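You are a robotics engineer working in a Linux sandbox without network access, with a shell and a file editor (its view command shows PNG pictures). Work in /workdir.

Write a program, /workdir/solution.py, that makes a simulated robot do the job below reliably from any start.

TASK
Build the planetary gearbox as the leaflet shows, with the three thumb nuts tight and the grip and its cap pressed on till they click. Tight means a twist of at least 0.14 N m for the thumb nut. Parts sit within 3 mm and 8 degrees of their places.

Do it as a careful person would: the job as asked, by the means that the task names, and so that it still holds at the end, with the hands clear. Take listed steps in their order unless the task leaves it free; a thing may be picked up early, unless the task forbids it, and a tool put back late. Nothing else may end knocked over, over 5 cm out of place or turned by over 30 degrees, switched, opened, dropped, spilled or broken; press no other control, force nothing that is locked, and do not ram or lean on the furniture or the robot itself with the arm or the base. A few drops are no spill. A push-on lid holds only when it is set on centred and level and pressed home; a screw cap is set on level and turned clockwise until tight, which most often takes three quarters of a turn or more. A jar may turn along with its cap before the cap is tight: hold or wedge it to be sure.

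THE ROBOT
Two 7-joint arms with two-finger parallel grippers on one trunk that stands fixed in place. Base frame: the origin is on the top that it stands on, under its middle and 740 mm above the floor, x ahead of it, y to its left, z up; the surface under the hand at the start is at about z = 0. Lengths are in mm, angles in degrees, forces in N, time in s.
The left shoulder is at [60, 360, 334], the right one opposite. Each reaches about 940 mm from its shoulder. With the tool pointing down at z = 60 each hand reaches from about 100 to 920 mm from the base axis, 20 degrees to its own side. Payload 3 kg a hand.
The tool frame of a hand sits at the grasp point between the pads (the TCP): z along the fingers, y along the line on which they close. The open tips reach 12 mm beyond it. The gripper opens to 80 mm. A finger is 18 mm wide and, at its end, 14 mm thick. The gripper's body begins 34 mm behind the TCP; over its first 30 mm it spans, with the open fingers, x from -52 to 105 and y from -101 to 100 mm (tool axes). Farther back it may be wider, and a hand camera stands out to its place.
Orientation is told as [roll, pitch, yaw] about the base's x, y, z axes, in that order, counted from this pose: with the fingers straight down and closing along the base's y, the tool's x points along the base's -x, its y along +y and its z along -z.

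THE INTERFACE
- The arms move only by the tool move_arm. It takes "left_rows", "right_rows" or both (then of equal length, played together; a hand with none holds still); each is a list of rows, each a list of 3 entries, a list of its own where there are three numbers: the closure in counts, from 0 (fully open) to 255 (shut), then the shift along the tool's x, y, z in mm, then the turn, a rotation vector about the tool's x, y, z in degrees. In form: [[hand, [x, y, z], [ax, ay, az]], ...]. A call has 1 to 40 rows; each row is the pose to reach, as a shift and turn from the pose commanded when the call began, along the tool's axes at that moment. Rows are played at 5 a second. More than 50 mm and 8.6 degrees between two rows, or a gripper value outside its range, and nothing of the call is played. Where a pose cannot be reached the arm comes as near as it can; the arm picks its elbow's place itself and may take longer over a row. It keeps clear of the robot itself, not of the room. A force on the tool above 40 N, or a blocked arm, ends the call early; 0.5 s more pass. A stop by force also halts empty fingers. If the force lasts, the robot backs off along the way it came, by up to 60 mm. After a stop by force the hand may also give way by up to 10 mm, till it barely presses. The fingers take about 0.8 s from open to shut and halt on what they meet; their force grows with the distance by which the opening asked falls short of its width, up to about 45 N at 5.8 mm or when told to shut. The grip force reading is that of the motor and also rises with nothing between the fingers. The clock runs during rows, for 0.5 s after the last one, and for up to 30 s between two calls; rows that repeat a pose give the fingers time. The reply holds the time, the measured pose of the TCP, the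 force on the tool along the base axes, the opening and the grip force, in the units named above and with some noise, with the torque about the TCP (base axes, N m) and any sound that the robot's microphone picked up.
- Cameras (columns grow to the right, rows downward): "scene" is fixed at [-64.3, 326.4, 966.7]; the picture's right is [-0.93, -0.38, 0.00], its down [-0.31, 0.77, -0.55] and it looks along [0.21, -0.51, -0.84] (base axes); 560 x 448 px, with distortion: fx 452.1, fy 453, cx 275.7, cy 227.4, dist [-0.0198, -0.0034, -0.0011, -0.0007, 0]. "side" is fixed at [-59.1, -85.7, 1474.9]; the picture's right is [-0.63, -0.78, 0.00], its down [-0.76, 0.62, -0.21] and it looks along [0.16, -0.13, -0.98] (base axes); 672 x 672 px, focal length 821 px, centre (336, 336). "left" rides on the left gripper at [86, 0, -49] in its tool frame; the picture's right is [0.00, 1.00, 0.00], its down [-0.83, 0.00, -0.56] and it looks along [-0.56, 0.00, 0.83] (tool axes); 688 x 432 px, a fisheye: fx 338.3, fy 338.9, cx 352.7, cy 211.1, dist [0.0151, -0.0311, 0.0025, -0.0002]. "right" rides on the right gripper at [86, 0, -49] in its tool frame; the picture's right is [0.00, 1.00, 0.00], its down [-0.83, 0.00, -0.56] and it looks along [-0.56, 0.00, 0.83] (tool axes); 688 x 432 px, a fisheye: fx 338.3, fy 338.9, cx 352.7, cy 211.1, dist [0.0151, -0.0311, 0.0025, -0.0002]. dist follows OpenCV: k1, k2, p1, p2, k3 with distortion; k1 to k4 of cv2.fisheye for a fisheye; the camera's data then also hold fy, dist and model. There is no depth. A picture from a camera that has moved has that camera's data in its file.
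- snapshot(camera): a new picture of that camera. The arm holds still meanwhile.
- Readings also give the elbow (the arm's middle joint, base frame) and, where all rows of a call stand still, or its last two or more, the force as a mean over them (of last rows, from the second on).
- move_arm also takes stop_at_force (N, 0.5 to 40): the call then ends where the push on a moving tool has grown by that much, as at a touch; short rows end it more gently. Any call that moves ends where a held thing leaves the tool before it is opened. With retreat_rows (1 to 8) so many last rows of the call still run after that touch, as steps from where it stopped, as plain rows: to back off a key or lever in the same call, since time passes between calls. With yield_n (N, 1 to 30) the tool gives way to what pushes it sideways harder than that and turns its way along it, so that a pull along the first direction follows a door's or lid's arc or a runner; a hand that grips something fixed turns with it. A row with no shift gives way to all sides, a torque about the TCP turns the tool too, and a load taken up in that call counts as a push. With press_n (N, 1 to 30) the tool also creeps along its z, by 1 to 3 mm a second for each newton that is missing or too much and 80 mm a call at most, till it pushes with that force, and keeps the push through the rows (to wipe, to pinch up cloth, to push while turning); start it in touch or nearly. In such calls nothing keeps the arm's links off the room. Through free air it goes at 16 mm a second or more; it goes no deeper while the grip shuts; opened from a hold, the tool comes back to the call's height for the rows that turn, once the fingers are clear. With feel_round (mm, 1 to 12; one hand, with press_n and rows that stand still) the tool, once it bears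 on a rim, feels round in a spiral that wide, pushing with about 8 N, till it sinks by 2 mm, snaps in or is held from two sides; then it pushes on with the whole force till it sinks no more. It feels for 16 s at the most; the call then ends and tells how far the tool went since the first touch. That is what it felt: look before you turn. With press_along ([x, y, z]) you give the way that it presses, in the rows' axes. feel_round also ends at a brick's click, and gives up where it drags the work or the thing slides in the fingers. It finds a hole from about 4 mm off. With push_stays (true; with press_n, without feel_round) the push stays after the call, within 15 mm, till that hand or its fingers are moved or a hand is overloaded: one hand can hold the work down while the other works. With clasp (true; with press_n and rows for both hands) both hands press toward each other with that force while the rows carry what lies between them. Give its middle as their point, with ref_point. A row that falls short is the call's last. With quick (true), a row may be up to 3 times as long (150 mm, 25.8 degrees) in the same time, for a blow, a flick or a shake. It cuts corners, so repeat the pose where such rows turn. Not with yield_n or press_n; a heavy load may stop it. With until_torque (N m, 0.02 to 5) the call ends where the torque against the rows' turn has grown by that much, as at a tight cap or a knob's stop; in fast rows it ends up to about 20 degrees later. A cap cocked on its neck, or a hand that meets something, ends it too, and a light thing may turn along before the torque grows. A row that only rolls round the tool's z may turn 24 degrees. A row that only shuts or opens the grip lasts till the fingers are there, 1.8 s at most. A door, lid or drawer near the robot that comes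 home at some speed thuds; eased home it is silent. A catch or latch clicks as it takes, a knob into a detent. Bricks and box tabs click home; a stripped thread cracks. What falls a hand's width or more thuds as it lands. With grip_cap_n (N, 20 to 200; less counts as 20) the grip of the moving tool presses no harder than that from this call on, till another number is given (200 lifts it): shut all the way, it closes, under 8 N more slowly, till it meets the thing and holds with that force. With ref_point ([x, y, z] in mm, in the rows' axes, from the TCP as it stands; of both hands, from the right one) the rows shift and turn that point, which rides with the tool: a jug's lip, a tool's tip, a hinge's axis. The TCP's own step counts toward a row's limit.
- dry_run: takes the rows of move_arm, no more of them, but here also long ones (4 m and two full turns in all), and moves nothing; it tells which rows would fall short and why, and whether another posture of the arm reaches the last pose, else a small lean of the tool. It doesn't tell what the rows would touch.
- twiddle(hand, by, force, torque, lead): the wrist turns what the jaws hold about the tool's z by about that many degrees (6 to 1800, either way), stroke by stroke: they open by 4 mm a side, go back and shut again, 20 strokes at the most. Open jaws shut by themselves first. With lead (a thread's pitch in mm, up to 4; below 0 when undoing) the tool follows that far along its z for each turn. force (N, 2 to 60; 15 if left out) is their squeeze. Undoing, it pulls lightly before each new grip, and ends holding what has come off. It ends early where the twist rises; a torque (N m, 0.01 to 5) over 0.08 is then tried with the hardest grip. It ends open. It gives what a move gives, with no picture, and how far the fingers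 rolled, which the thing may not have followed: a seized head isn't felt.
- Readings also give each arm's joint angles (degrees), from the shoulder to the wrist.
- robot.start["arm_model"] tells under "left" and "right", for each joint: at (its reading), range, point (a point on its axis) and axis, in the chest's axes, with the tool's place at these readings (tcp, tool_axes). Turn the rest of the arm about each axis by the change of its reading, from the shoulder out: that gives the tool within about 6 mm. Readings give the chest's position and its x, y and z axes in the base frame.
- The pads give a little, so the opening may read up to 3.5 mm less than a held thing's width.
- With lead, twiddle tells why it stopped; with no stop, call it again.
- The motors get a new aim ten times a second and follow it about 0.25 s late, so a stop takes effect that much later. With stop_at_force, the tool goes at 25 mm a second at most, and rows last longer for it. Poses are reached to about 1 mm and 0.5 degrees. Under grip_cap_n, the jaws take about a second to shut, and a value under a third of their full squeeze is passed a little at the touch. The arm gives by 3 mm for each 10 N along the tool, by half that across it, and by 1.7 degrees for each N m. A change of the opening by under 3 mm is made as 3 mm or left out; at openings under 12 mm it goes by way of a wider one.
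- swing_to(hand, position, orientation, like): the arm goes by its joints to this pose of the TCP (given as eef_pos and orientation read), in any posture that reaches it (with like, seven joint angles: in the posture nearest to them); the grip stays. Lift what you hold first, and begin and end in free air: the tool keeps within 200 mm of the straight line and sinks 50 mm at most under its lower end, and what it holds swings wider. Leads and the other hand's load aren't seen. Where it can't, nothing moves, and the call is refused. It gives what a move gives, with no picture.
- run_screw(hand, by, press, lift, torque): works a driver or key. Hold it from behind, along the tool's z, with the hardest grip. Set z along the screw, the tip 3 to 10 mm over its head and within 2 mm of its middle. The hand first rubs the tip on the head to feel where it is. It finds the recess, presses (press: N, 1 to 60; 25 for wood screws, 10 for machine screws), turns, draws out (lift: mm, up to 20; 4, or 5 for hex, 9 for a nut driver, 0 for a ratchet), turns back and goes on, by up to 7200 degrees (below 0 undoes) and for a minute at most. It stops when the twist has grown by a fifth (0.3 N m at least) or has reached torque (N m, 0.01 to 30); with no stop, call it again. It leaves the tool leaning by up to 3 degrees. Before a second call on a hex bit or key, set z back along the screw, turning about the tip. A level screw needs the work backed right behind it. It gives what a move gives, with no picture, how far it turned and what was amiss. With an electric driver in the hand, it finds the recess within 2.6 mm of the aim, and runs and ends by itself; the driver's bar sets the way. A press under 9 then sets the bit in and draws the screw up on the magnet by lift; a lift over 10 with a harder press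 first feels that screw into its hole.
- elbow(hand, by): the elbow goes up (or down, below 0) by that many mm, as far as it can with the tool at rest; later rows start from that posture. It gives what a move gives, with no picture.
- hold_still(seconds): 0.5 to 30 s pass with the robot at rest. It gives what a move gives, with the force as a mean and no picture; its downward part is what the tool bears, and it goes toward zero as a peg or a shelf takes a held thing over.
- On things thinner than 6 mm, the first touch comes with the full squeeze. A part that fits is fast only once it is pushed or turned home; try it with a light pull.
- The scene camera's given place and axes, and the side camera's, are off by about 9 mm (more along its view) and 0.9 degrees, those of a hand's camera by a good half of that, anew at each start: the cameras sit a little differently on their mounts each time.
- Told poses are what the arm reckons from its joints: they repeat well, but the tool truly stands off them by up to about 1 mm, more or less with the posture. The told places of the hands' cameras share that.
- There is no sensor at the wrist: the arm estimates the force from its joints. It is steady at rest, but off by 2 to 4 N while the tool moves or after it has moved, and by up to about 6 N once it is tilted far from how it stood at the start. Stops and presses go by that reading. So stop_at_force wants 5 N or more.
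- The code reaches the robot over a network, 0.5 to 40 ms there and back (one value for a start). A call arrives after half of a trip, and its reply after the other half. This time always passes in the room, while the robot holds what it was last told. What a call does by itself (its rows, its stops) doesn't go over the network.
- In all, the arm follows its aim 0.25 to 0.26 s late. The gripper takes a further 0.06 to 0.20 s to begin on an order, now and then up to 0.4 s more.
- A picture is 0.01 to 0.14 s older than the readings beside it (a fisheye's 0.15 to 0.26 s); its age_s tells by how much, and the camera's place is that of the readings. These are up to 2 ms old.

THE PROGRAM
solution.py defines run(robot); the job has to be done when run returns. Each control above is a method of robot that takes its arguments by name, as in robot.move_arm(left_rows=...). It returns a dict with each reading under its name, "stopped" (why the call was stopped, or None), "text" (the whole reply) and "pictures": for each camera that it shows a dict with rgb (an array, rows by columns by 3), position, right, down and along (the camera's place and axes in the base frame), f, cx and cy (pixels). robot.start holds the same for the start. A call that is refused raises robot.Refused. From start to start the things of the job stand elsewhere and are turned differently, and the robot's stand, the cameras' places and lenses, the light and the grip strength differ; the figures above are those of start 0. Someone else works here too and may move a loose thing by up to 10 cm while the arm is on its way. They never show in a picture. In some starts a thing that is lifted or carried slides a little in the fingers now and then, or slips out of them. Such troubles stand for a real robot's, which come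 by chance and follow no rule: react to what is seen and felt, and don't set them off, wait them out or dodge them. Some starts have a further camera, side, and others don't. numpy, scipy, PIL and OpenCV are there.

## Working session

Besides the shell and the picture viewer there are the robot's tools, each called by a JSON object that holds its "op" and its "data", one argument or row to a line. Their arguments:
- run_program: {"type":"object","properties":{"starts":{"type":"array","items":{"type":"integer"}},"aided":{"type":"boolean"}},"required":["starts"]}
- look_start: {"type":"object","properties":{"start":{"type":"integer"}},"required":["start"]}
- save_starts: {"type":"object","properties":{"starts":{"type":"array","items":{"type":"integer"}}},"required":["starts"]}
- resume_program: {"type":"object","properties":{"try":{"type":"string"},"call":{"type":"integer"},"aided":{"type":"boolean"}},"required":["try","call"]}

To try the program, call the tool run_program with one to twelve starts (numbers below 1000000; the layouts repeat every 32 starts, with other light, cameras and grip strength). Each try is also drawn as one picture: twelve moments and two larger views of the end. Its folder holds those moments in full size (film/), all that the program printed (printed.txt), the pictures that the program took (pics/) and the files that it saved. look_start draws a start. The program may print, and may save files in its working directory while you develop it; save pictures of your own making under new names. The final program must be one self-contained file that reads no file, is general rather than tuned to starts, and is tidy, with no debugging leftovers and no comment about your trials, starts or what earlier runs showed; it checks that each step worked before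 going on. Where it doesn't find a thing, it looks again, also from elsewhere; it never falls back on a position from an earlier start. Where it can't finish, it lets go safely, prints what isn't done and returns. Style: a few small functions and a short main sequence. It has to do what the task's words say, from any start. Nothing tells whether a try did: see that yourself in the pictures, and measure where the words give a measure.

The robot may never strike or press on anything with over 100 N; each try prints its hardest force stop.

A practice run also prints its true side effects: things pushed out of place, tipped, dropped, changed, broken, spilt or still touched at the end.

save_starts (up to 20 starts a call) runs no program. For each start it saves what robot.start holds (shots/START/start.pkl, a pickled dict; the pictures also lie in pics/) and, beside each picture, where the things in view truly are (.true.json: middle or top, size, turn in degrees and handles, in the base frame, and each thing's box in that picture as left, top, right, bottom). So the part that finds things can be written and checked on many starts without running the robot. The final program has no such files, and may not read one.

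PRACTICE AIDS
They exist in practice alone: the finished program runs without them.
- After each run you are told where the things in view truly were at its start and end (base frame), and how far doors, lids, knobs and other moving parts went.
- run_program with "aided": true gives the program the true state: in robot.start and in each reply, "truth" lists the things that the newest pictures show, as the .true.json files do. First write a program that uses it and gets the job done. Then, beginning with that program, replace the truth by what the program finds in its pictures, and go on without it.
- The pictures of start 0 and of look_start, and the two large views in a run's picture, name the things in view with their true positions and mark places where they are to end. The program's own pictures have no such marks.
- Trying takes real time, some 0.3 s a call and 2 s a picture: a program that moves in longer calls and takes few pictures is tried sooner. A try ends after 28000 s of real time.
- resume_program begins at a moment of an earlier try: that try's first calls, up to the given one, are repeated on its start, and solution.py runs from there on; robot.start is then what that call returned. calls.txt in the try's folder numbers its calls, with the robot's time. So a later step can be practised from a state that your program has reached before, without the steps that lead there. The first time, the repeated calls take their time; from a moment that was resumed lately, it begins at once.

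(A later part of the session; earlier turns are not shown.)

```bash
cd /workdir; ls dev; wc -l dev/s*.py
```

```text
ba.py
cal23_left.pkl
cal23_right.pkl
cam.py
devlib.py
e1.py
e10.py
e11.py
e12.py
e13.py
e2.py
e3.py
e4.py
e5.py
e6.py
e7.py
e8.py
e9.py
lay.py
layouts.pkl
lib0.py
mk.sh
mont.py
off.py
ol.py
old
ovl.py
plan.py
plan.txt
plan1.txt
plan2.txt
prof.py
s1_basics.py
s2_room.py
s2b_parts.py
s3_arm.py
s4_sight.py
s5_bench.py
s6_work.py
shapefit.py
t1.py
t10.py
t11.py
t12.py
t13.py
t14.py
t2.py
t3.py
t4.py
t5.py
t6.py
t7.py
t8.py
t9.py
vis.py
   69 dev/s1_basics.py
   73 dev/s2_room.py
  117 dev/s2b_parts.py
  304 dev/s3_arm.py
  227 dev/s4_sight.py
  175 dev/s5_bench.py
  295 dev/s6_work.py
   40 dev/shapefit.py
 1300 total
```

```bash
cd /workdir/dev; cat s1_basics.py s2_room.py s2b_parts.py
```

```text
"""Builds the planetary gearbox of the leaflet with two arms and their hand cameras.

Lengths are in mm and angles in degrees; a pose is a 4 x 4 matrix in the base frame.
"""
import contextlib
import copy
from dataclasses import dataclass

import cv2
import numpy as np
from scipy import ndimage
from scipy.optimize import least_squares
from scipy.spatial.transform import Rotation

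UP = np.array([0.0, 0.0, 1.0])


class Trouble(Exception):
    """A step did not work out; it may be tried again."""


def frame(position=(0, 0, 0), rotvec=(0, 0, 0)):
    result = np.eye(4)
    result[:3, :3] = Rotation.from_rotvec(rotvec, degrees=True).as_matrix()
    result[:3, 3] = position
    return result


def tool_pose(position, yaw=0.0, pitch=0.0, roll=0.0):
    """The tool's pose for an orientation as the robot tells it."""
    result = frame(position)
    result[:3, :3] = Rotation.from_euler("xyz", [roll, pitch, yaw], degrees=True).as_matrix() * [-1, 1, -1]
    return result


MOUNT = np.array([[0, -0.8269, -0.5623, 86], [1, 0, 0, 0], [0, -0.5623, 0.8269, -49], [0, 0, 0, 1]])


def viewing_pose(eye, target, yaw):
    """The tool's pose that has its camera at the eye, looking at the target, turned by about that yaw."""
    along = np.subtract(target, eye) / length(np.subtract(target, eye))
    down = np.cross(along, polar(1, yaw + 90))
    down /= length(down)
    camera = frame(eye)
    camera[:3, :3] = np.transpose([np.cross(down, along), down, along])
    return camera @ np.linalg.inv(MOUNT)


def carry(pose, points):
    return np.asarray(points, float) @ pose[:3, :3].T + pose[:3, 3]


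def polar(radius, angle, height=0.0):
    radius, angle, height = np.broadcast_arrays(radius, np.radians(angle), height)
    return np.stack([radius * np.cos(angle), radius * np.sin(angle), height], -1)


def bearing_of(vector):
    return np.degrees(np.arctan2(vector[..., 1], vector[..., 0]))


def wrap(angle, period=360.0):
    return (angle + period / 2) % period - period / 2


def length(vectors):
    return np.linalg.norm(vectors, axis=-1)


# ---------------------------------------------------------------- what the arms must keep clear of

def chain(start, end, radius, count):
    """Balls (x, y, z, radius) in a row."""
    return np.c_[np.linspace(start, end, count), np.full(count, radius)]


def placed(balls, poses):
    """The balls as each of the poses carries them: an array [pose, ball, 4]."""
    centres = balls[:, :3] @ poses[:, :3, :3].transpose(0, 2, 1) + poses[:, None, :3, 3]
    return np.concatenate([centres, np.broadcast_to(balls[:, 3:], centres.shape[:2] + (1,))], -1)


def ball_gaps(balls, others):
    """For each ball, the gap to the nearest of the others."""
    squares = (balls[..., :3] ** 2).sum(-1)[..., None] + (others[:, :3] ** 2).sum(-1) \
        - 2 * balls[..., :3] @ others[:, :3].T
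    return (np.sqrt(np.maximum(squares, 0)) - others[:, 3]).min(-1) - balls[..., 3]


def drum_gaps(balls, drums):
    """For each ball, the gap to the nearest of some upright drums (x, y, radius, height)."""
    beside = length(balls[..., None, :2] - drums[:, :2]) - drums[:, 2]
    above = balls[..., None, 2] - drums[:, 3]
    outside = np.hypot(np.maximum(beside, 0), np.maximum(above, 0))
    return (outside + np.minimum(np.maximum(beside, above), 0)).min(-1) - balls[..., 3]


def box_gaps(balls, low, high):
    beyond = np.maximum(low - balls[..., :3], balls[..., :3] - high)
    return length(np.maximum(beyond, 0)) + np.minimum(beyond.max(-1), 0) - balls[..., 3]


MAST = chain((0, 0, 70), (-170, 0, 1000), 26, 36)
MAST_PLATE = np.array([[-95, -26, 103], [78, 26, 115]])
MAST_FOOT = [(-3, 0, 51, 53), (-3, 0, 40, 100)]
LEAFLET_SLOPE = np.array([-0.9, 0.0, 0.436])
LEAFLET_HEIGHT, LEAFLET_WIDTH = 265, 420
BACK_WALL, CLUTTER_FROM, CLUTTER_HEIGHT = 790, 620, 75

# Gaps are told in threes: to the furniture, to what stands on the table, and to the zones that the robot keeps out of.
LEAST_GAPS, AMPLE_GAPS, TRAVEL_GAPS = np.array([[0, 0, -5], [20, 9, 25], [35, 18, 18]])[..., None]


class Room:
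    """The walls, the clutter along the table's far edge, the leaflet, the robot's fixed parts and what lies about."""

    def __init__(self, shoulders):
        self.wall = 650.0
        self.leaflet, self.leaflet_reach = frame((430, 0, 0)), 600.0
        self.drums = np.zeros((1, 4))
        self.feet, self.zones = np.array(MAST_FOOT), MAST
        for x, y, _ in shoulders:
            inward = y - 6 * np.sign(y)
            self.feet = np.vstack([self.feet, (x, y, 74, 60), (x, y, 64, 140), (x - 70, y, 96, 25), (x - 55, y, 80, 100)])
            self.zones = np.vstack([self.zones, chain((x + 8, inward, 80), (x - 66, inward, 38), 95, 4),
                                    chain((x, y, 132), (x, y, 300), 72, 5)])

    def leaflet_gaps(self, points):
        depth, aside, height = np.moveaxis(carry(np.linalg.inv(self.leaflet), points), -1, 0)
        return np.maximum.reduce([LEAFLET_SLOPE[0] * depth + LEAFLET_SLOPE[2] * height,
                                  height - LEAFLET_HEIGHT, abs(aside) - self.leaflet_reach])

    def furniture_gaps(self, balls):
        x, y, z, radius = np.moveaxis(balls, -1, 0)
        clutter = np.maximum(CLUTTER_FROM - x, z - CLUTTER_HEIGHT)
        return np.minimum.reduce([BACK_WALL - x, self.wall - y, self.leaflet_gaps(balls[..., :3]), clutter]) - radius

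    def table_gaps(self, balls):
        return np.minimum.reduce([3 * (balls[..., 2] - balls[..., 3]), box_gaps(balls, *MAST_PLATE),
                                  drum_gaps(balls, np.vstack([self.drums, self.feet]))])


# ---------------------------------------------------------------- the parts, as sets of convex solids

def block(x, y, z):
    return np.array(np.meshgrid(x, y, z), float).reshape(3, -1).T


def drum(*rims, at=(0, 0, 0)):
    """A round solid through these rims (radius, height)."""
    return np.vstack([polar(radius, np.arange(0, 360, 10), height) for radius, height in rims]) + at


def around(count, *solids):
    return [carry(frame(rotvec=360 * k / count * UP), solid) for k in range(count) for solid in solids]


def hoop(inner, outer, heights, count):
    return around(count, np.vstack([polar(r, np.array([-180, 0, 180]) / count, z) for r in (inner, outer) for z in heights]))


def tooth(*sections):
    """A gear's tooth through these sections (radius, half its width), from root to tip; both its ends are ridged."""
    flanks = [block([radius], (-half, half), (2.3, 11.6)) for radius, half in sections]
    return np.vstack(flanks + [block([sections[0][0], sections[1][0]], [0], (0, 14.2))])


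@dataclass(eq=False)
class Kind:
    name: str
    hue: str
    solids: list
    radius: float
    height: float
    waist: float           # the height at which it shows widest from above
    blob: tuple            # the inner and outer radius of its colour there
    holds: tuple = ()      # the tool's poses for holding it, in its own frame
    width: float = 0       # what the fingers span then
    period: float = 15     # it looks the same when turned by this
    trials: int = 1        # how many turns to try within the period; 1 for what is round
    rests: tuple = (0,)    # the heights at which its underside may lie
    drums: tuple = ()      # upright drums (x, y, radius, height) that enclose it

    def __post_init__(self):
        self.drums = self.drums or [(0, 0, self.radius, self.height)]

    def fills(self, opening):
        return self.width - 4.5 < opening < self.width + 2


def from_above(*heights):
    return [tool_pose(height * UP) for height in heights]


GEAR = [drum((17, 0), (17, 14))] + around(12, tooth((16, 3.2), (21.2, 2.2), (23.8, 0.7)))
LUG = carry(frame(rotvec=45 * UP), block((80, 103.7), (-9.8, 9.8), (1, 4)))
LOBE = np.vstack([block([21], (-6.3, 6.3), (15.3, 26.4)), block([23.9], (-2.4, 2.4), (15.3, 26.4))])
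SPOKE = drum((11.1, 18), (11.1, 26), at=(42, 0, 0)), drum((6.6, 0), (6.6, 18), at=(42, 0, 0)), block((0, 42), (-7.3, 7.3), (18, 26))

PLATE = Kind("base plate", "black", [drum((85.5, 1), (85.5, 14.7))], 86, 15, 12, (0, 85))
BASE = Kind("base", "black", PLATE.solids + around(4, LUG), 104, 60, 12, (0, 85))
BEARING = Kind("bearing", "pink", hoop(6.1, 9.1, [7], 18), 11, 7, 7, (5, 9), from_above(8.5, 14), 22, rests=(15, 0))
SUN = Kind("sun gear", "yellow", GEAR + [drum((8.9, 14), (8.9, 32.5)), drum((5.9, 32), (5.9, 43.7), (4.9, 44.7))],
           24, 45, 9, (0, 20), from_above(28), 18, period=30, trials=6, drums=[(0, 0, 24, 14), (0, 0, 9, 45)])
PLANET = Kind("planet gear", "teal", GEAR + [drum((12.9, 14), (12.9, 23.8))], 24, 24, 11, (0, 20), from_above(27.5), 26, period=30, trials=6,
              drums=[(0, 0, 24, 14), (0, 0, 13, 24)])
RING = Kind("ring gear", "orange", hoop(67, 77, (0, 14.7), 36) + around(36, tooth((68, 4.5), (63.4, 2.7), (60.5, 1.2))),
            77, 15, 10, (64, 77), [tool_pose(polar(68.7, 5, 18), yaw) for yaw in (95, -85)], 16.7, period=10, trials=5,
            drums=[(x, y, 10, 15) for x, y, _ in polar(68.5, np.arange(0, 360, 10))])
BRIDGE = Kind("bridge", "white", [drum((17.1, 18), (17.1, 26))] + around(3, *SPOKE),
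              53, 26, 25, (10, 17), [tool_pose((24.7, 0, 30.5), yaw) for yaw in (0, 180)], 14.6, period=120, trials=20,
              drums=[(0, 0, 17, 26)] + [(x, y, 11, 26) for r in (24, 42) for x, y, _ in polar(r, [0, 120, 240])])
NUT = Kind("thumb nut", "yellow", [drum((12.3, 4), (12.3, 13.4)), drum((7, 0), (7, 4))], 12.5, 14, 9, (0, 12), from_above(15.5), 24.6)
GRIP = Kind("grip", "red", [drum((23.1, 15.3), (23.1, 26.4)), drum((10, 0), (10, 16)), drum((6, 26), (6, 35))] + around(12, LOBE),
            24, 35, 22, (0, 23), from_above(28.5), 47.8, period=30, trials=6, drums=[(0, 0, 24, 27), (0, 0, 6, 35)])
CAP = Kind("cap", "black", [drum((10.9, 0), (10.9, 10.9), (7.4, 14.4))], 11, 15, 8, (0, 11), from_above(15.5), 22)
COUNTS = {RING: 1, BRIDGE: 1, GRIP: 1, SUN: 1, PLANET: 3, BEARING: 4, NUT: 3, CAP: 1}


@dataclass(eq=False)
class Part:
    kind: Kind
    pose: np.ndarray
    score: float = 1.0
    distance: float = 0.0  # from which it was seen

    @property
    def place(self):
        return self.pose[:2, 3]

    def balls(self):
        balls = [(x, y, z, radius) for x, y, radius, height in self.kind.drums
                 for z in (0.6 * radius, max(height - radius, 0.6 * radius))]
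        return placed(np.array(balls), self.pose[None])[0]


@dataclass(eq=False)
class Seat:
    kind: Kind
    pose: np.ndarray       # in the base's frame
    entry: float           # the height of the part's underside where it first meets something
    short: float = 0       # lowering ends this much above its place

    @property
    def release(self):
        return frame(self.short * UP) @ self.pose

    @property
    def lift(self):
        """From there up to where it is clear of the posts and all else."""
        return max(self.entry, 60) + 16 - self.release[2, 3]


POSTS = polar(42, [0, 120, 240])
SEATS = ([Seat(BEARING, frame(14.5 * UP), 22, 3.5)] + [Seat(BEARING, frame(post + 14.5 * UP), 60, 6.5) for post in POSTS]
         + [Seat(SUN, frame(13.7 * UP), 22)] + [Seat(PLANET, frame(post + 13.7 * UP, 15 * UP), 60) for post in POSTS]
         + [Seat(RING, frame(12 * UP), 28), Seat(BRIDGE, frame(21 * UP), 60)]
         + [Seat(NUT, frame(post + 47.3 * UP), 60, 7.2) for post in POSTS]
         + [Seat(GRIP, frame(48 * UP), 59, 1.3), Seat(CAP, frame(74.8 * UP), 83, 1.3)])
```

```bash
cd /workdir/dev; cat s3_arm.py
```

```text
# ---------------------------------------------------------------- one arm

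HAND = np.vstack([chain((0, -77, -59), (0, 77, -59), 25, 7), chain((0, -75, -78), (0, 75, -78), 27, 5),
                  chain((-36, -8, -54), (-36, 8, -54), 18, 2), chain((-36, 0, -80), (0, 0, -115), 22, 2),
                  chain((40, 0, -85), (72, 0, -62), 10, 3), (91, 0, -54, 19), chain((0, 0, -245), (0, 0, -135), 47, 4)])
HAND_ZONE = np.vstack([HAND, chain((0, -69, -42), (0, 69, -42), 32, 7)])  # the hand as the robot itself reckons it
NO_LOAD = np.zeros((0, 4))
PARKED = np.array([0, -25, 0, 95, 0, 110, 0], float)
EASY = np.array([0, 10, 0, 130, 0, 40, 0], float)
POSTURES = [(swivel, 15 + 0.4 * abs(swivel), -swivel, 130, 0, 45) for swivel in (0, 25, -25, 55, -55, 85, -85)] \
    + [(10, 20, 0, 158, 148, 0), (-10, 20, 0, 158, -148, 0)]  # these two turn the wrist over, to reach near the arm's foot
LIFT = 70


def fingers(opening):
    pads = [chain((x, side * (opening / 2 + 7), 5), (x, side * (opening / 2 + 7), -8), 7, 2)
            for x in (-3, 3) for side in (-1, 1)]
    knees = [chain((0, side * (opening / 2 + 13), -19), (0, side * (opening / 2 + 17), -29), 11, 2) for side in (-1, 1)]
    return np.vstack(pads + knees)


class Kinematics:
    """The joints of one arm, and balls round its links."""

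    def __init__(self, start, side):
        model, chest = start["arm_model"][side], np.array(start["chest position"])
        self.zero = np.array(model["at"])
        self.low, self.high = np.array(model["range"]).T
        self.points = point = np.array(model["point"]) + chest
        self.axes = axis = np.array(model["axis"]) / length(np.array(model["axis"]))[:, None]
        self.tool = frame(np.array(model["tcp"]) + chest)
        self.tool[:3, :3] = Rotation.from_matrix(np.transpose(model["tool_axes"])).as_matrix()
        self.shoulder = point[0]
        forearm = axis[4] * np.sign(axis[4] @ (point[3] - point[4]))
        self.body = {0: chain(point[0] - 68 * axis[1], point[0] + 68 * axis[1], 60, 3),
                     1: chain(0.6 * point[0] + 0.4 * point[2], 0.15 * point[0] + 0.85 * point[2], 58, 3),
                     2: chain(point[3] - 55 * axis[3], point[3] + 55 * axis[3], 57, 3),
                     4: np.vstack([chain(point[4] + 300 * forearm, point[4] + 200 * forearm, 57, 3),
                                   chain(point[4] + 140 * forearm + 60 * axis[5], point[4] + 75 * axis[5], 48, 4),
                                   (*point[4], 50)])}

    def motions(self, postures):
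        """How each link is carried away from the model's posture: an array [posture, joint, 4, 4]."""
        angles = np.radians(np.atleast_2d(postures) - self.zero)[..., None, None]
        cross = np.cross(np.eye(3), self.axes[:, None])
        turns = np.eye(3) + np.sin(angles) * cross + (1 - np.cos(angles)) * (cross @ cross)
        result = np.zeros(turns.shape[:2] + (4, 4))
        result[..., :3, :3] = turns
        result[..., :3, 3] = self.points - np.einsum("njab,jb->nja", turns, self.points)
        result[..., 3, 3] = 1
        for joint in range(1, 7):
            result[:, joint] = result[:, joint - 1] @ result[:, joint]
        return result

    def tools(self, postures):
        return self.motions(postures)[:, 6] @ self.tool

    def links(self, postures):
        """Three balls each round the shoulder, upper arm and elbow, then those of the forearm: [posture, ball, 4]."""
        motions = self.motions(postures)
        return np.concatenate([placed(balls, motions[:, joint]) for joint, balls in self.body.items()], 1)

    def slack(self, postures):
        return np.minimum(postures - self.low, self.high - postures)

    def strain(self, postures):
        """Grows near the joints' limits and in twisted postures."""
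        cramped = np.maximum([20, 20, 20, 14, 20, 25, 30] - self.slack(postures), 0) / 9
        return (cramped ** 2).sum(1) + (((postures - EASY) / [200, 120, 70, 400, 60, 200, 150]) ** 2).sum(1)

    def seeds(self, goal):
        """Postures of several kinds that point the arm toward the goal."""
        heading, yaw = self.axes[0, 2] * bearing_of(np.array([goal[:3, 3] - self.shoulder, -goal[:3, 0]]))
        return [[heading + first, *middle, wrap(heading + first + middle[1] - middle[3] - yaw + 45) - 45]
                for first, *middle in POSTURES]

    def solve(self, goals, seeds):
        """Postures near the seeds for these tool poses, and whether each gets there."""
        postures = np.array(seeds, float)
        for _ in range(30):
            motions = self.motions(postures)
            tools = motions[:, 6] @ self.tool
            turn = Rotation.from_matrix(goals[:, :3, :3] @ tools[:, :3, :3].transpose(0, 2, 1)).as_rotvec()
            miss = np.c_[goals[:, :3, 3] - tools[:, :3, 3], 200 * turn]
            axes = np.einsum("njab,jb->nja", motions[..., :3, :3], self.axes)
            points = np.einsum("njab,jb->nja", motions[..., :3, :3], self.points) + motions[..., :3, 3]
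            rates = np.concatenate([np.cross(axes, tools[:, None, :3, 3] - points), 200 * axes], -1)
            rates *= np.where(self.slack(postures) < 2.01, 0.2, 1.0)[..., None]
            normal = rates.transpose(0, 2, 1) @ rates + 30 * np.eye(6)
            step = np.degrees(rates @ np.linalg.solve(normal, miss[..., None]))[..., 0]
            step *= np.minimum(1, 25 / (np.abs(step).max(1, keepdims=True) + 1e-9))
            postures = np.clip(postures + step, self.low + 2, self.high - 2)
        return postures, length(miss) < 0.3


class Arm(Kinematics):
    """Plans and makes the moves of one arm."""

    def __init__(self, robot, side, room):
        super().__init__(robot.start, side)
        self.robot, self.side, self.room = robot, side, room
        self.other = None
        self.reading = robot.start
        self.aim, self.closure = self.pose, 0      # what was last commanded
        self.hover = self.pose[2, 3]               # the height at which the last swing ended
        self.held = None                           # the part in the fingers, placed in the tool's frame
        self.mount, self.base = MOUNT, None        # the camera on the hand, and the base as this arm reckons it
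        self.shunned, self.sounds = [], ""         # postures that did not work out, and what was heard
        self.random = np.random.default_rng(0)

    # ---- readings

    def sensed(self, name):
        return np.array(self.reading[f"{self.side}_{name}"], float)

    @property
    def posture(self):
        return self.sensed("joint angles")

    @property
    def opening(self):
        return float(self.sensed("grip_width"))

    @property
    def pose(self):
        return tool_pose(self.sensed("eef_pos"), *self.sensed("orientation")[::-1])

    @property
    def is_parked(self):
        return np.abs(self.posture - PARKED).max() < 10

    # ---- planning

    def hand_gaps(self, tools, opening, load=NO_LOAD):
        """The hand's three least gaps at each of these poses."""
        balls = placed(np.vstack([HAND, fingers(opening), load]), tools)
        return np.array([self.room.furniture_gaps(balls).min(1), self.room.table_gaps(balls).min(1),
                         ball_gaps(placed(HAND_ZONE, tools), self.room.zones).min(1)])

    def gaps(self, postures, opening, other_posture=PARKED, load=NO_LOAD):
        """The whole arm's three least gaps in each of these postures."""
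        tools, links = self.tools(postures), self.links(postures)
        balls = np.concatenate([links, placed(HAND, tools)], 1)
        other = np.vstack([self.other.links(other_posture)[0], placed(HAND, self.other.tools(other_posture))[0]])
        own = length(balls[:, 14:, None, :3] - links[:, None, :6, :3]) - balls[:, 14:, None, 3] - links[:, None, :6, 3]
        robot = [ball_gaps(balls, other).min(1) - 14, ball_gaps(links[:, 6:], self.room.zones).min(1), own.min((1, 2))]
        return np.minimum(self.hand_gaps(tools, opening, load), [
            self.room.furniture_gaps(links).min(1), self.room.table_gaps(links[:, 6:]).min(1), np.min(robot, 0)])

    def options(self, goals, opening=80, lift=0, costs=0.0):
        """Ways to stand at the goals while the other arm is parked, the best first:
        (cost, number of the goal, posture that much above it)."""
        goals, costs = np.array(goals), np.broadcast_to(costs, len(goals))
        numbers = np.flatnonzero((self.hand_gaps(goals, opening) > LEAST_GAPS).all(0))
        if not len(numbers):
            return []
        seeds = np.concatenate([self.seeds(goal) for goal in goals[numbers]])
        numbers = np.repeat(numbers, len(POSTURES))
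        postures, reached = self.solve(goals[numbers], seeds)
        if not reached.any():
            return []
        numbers, postures = numbers[reached], postures[reached]
        above, fine = self.solve(frame(lift * UP) @ goals[numbers], postures)
        gaps = np.min([self.gaps(postures + share * (above - postures), opening) for share in (0, 0.5, 1)], 0)
        fine &= (gaps > LEAST_GAPS).all(0)
        for shunned in self.shunned:
            fine &= np.abs(above - shunned).max(1) > 8
        cost = costs[numbers] + np.maximum(self.strain(postures), self.strain(above)) \
            + 7 * (np.maximum(1 - gaps / AMPLE_GAPS, 0) ** 2).sum(0) + length(above - self.posture) / 300
        return [(cost[k], numbers[k], above[k]) for k in np.argsort(cost) if fine[k]]

    def is_free(self, start, end):
        """Whether the straight way of the joints is clear; near its ends it may be as tight as they are."""
        postures = np.linspace(start, end, int(np.abs(end - start).max() / 3) + 3)
        gaps = self.gaps(postures, self.opening, self.other.posture, self.held.balls() if self.held else NO_LOAD)
        tips = self.tools(postures)[:, :3, 3]
        need = np.minimum(*(gaps[:, [k]] - 2 + 0.1 * length(tips - tips[k]) for k in (0, -1)))
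        return (gaps >= np.minimum(need, TRAVEL_GAPS)).all()

    def route(self, end):
        """Postures to go through on a clear way to the given one."""
        start = self.posture
        if self.is_free(start, end):
            return [end]
        for spread in np.linspace(0, 1, 200):
            raised = [posture + (PARKED - posture) * [0, 1, 1, 1, 1, 1, 0] * self.random.uniform(0.03, 0.1 + spread)
                      + self.random.normal(0, 30 * spread, 7) for posture in (start, end)]
            first, second = np.clip(raised, self.low + 5, self.high - 5)
            for way in ([(first + second) / 2, end], [first, second, end]):
                if all(self.is_free(a, b) for a, b in zip([start] + way, way)):
                    return way
        raise Trouble(f"the {self.side} arm has no clear way")

    # ---- moves

    def call(self, control, **arguments):
        """Runs one of the robot's controls; returns why it stopped early, if it did."""
        self.reading = getattr(self.robot, control)(**arguments)
        self.sounds += self.reading.get("heard") or ""
        return self.reading["stopped"]

    def rows(self, poses):
        changes = np.linalg.inv(self.aim) @ np.array(poses)
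        turns = Rotation.from_matrix(changes[:, :3, :3]).as_rotvec(degrees=True)
        rows = [[self.closure, change[:3, 3].tolist(), turn.tolist()] for change, turn in zip(changes, turns)]
        return {f"{self.side}_rows": rows}

    def poses_to(self, goal, step):
        change = np.linalg.inv(self.aim) @ goal
        shift, turn = change[:3, 3], Rotation.from_matrix(change[:3, :3]).as_rotvec(degrees=True)
        count = int(min(max(length(shift) / step, length(turn) / 8), 39)) + 1
        return [self.aim @ frame(share * shift, share * turn) for share in np.arange(1, count + 1) / count]

    def follow(self, poses, **options):
        stopped = self.call("move_arm", **self.rows(poses), **options)
        self.aim = self.pose if stopped else poses[-1]
        return stopped

    def check_arrival(self):
        """Raises Trouble if the last move was stopped or fell short."""
        if self.reading["stopped"] or np.abs((self.pose - self.aim) * [60, 60, 60, 1]).max() > 4:
            self.aim = self.pose
            raise Trouble(self.reading["stopped"] or f"the {self.side} arm fell short")

    def go(self, goal, step=40.0, **options):
        """Goes straight to a pose, in rows of that length."""
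        self.follow(self.poses_to(goal, step), **options)
        self.check_arrival()

    def retreat(self):
        """Goes straight up to the height from which it came down."""
        if self.aim[2, 3] < self.hover - 3:
            self.go(frame((self.hover - self.aim[2, 3]) * UP) @ self.aim, 25)

    def feel(self, goal, step, force):
        """Goes toward a pose till it meets something; returns whether it did."""
        stopped = self.follow(self.poses_to(goal, step), stop_at_force=force)
        if self.held and not self.held.kind.fills(self.opening):
            raise Trouble(f"the {self.held.kind.name} has left the fingers")
        return bool(stopped)

    def can_reach(self, goal):
        return "fall short" not in self.robot.dry_run(**self.rows(self.poses_to(goal, 15)))["text"]

    def hop(self, posture):
        """Goes to a near posture by the joints or, where the robot refuses that, by rows along the same way."""
        goal = self.tools(posture)[0]
        angles = Rotation.from_matrix(goal[:3, :3] * [-1, 1, -1]).as_euler("xyz", degrees=True)
        try:
            self.call("swing_to", hand=self.side, position=goal[:3, 3].tolist(), orientation=angles.tolist(),
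                      like=posture.tolist())
            self.aim = goal
        except self.robot.Refused:
            poses = self.tools(np.linspace(self.posture, posture, 41)[1:])
            if "fall short" in self.robot.dry_run(**self.rows(poses))["text"]:
                raise Trouble(f"the {self.side} arm can't take that way") from None
            self.follow(poses)
        self.hover = self.pose[2, 3]
        self.check_arrival()

    def swing(self, end):
        """Goes to a posture through free air, with the other arm parked."""
        if not self.other.is_parked and end is not PARKED:
            self.other.swing(PARKED)
        for stop in self.route(end):
            start = self.posture
            for posture in np.linspace(start, stop, int(np.abs(stop - start).max() / 70) + 2)[1:]:
                self.hop(posture)

    def try_above(self, goal, posture):
        """Swings to a posture above a goal; tells whether it got there and could go on down."""
        try:
            self.swing(posture)
            if self.can_reach(goal):
                return True
        except Trouble:
            if self.reading["stopped"]:
                raise
        self.shunned.append(posture)
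        return False

    def go_above(self, goals, opening=80, lift=0, costs=0.0):
        """Swings to the handiest of these poses, or that much above it, and returns its number."""
        for _ in range(6):
            for _, number, posture in self.options(goals, opening, lift, costs)[:1]:
                if self.try_above(goals[number], posture):
                    return number
        raise Trouble(f"the {self.side} arm can't get there")

    def grip(self, opening):
        self.closure = int(round(255 * (1 - opening / 80)))
        self.follow([self.aim] * 3)

    def let_go(self, opening):
        self.held = None
        self.grip(opening)
        self.retreat()

    def look(self):
        self.call("hold_still", seconds=0.5)
        picture = self.robot.snapshot(camera=self.side)["pictures"][self.side]
        return View(picture, self.pose, self.mount, self.opening)
```

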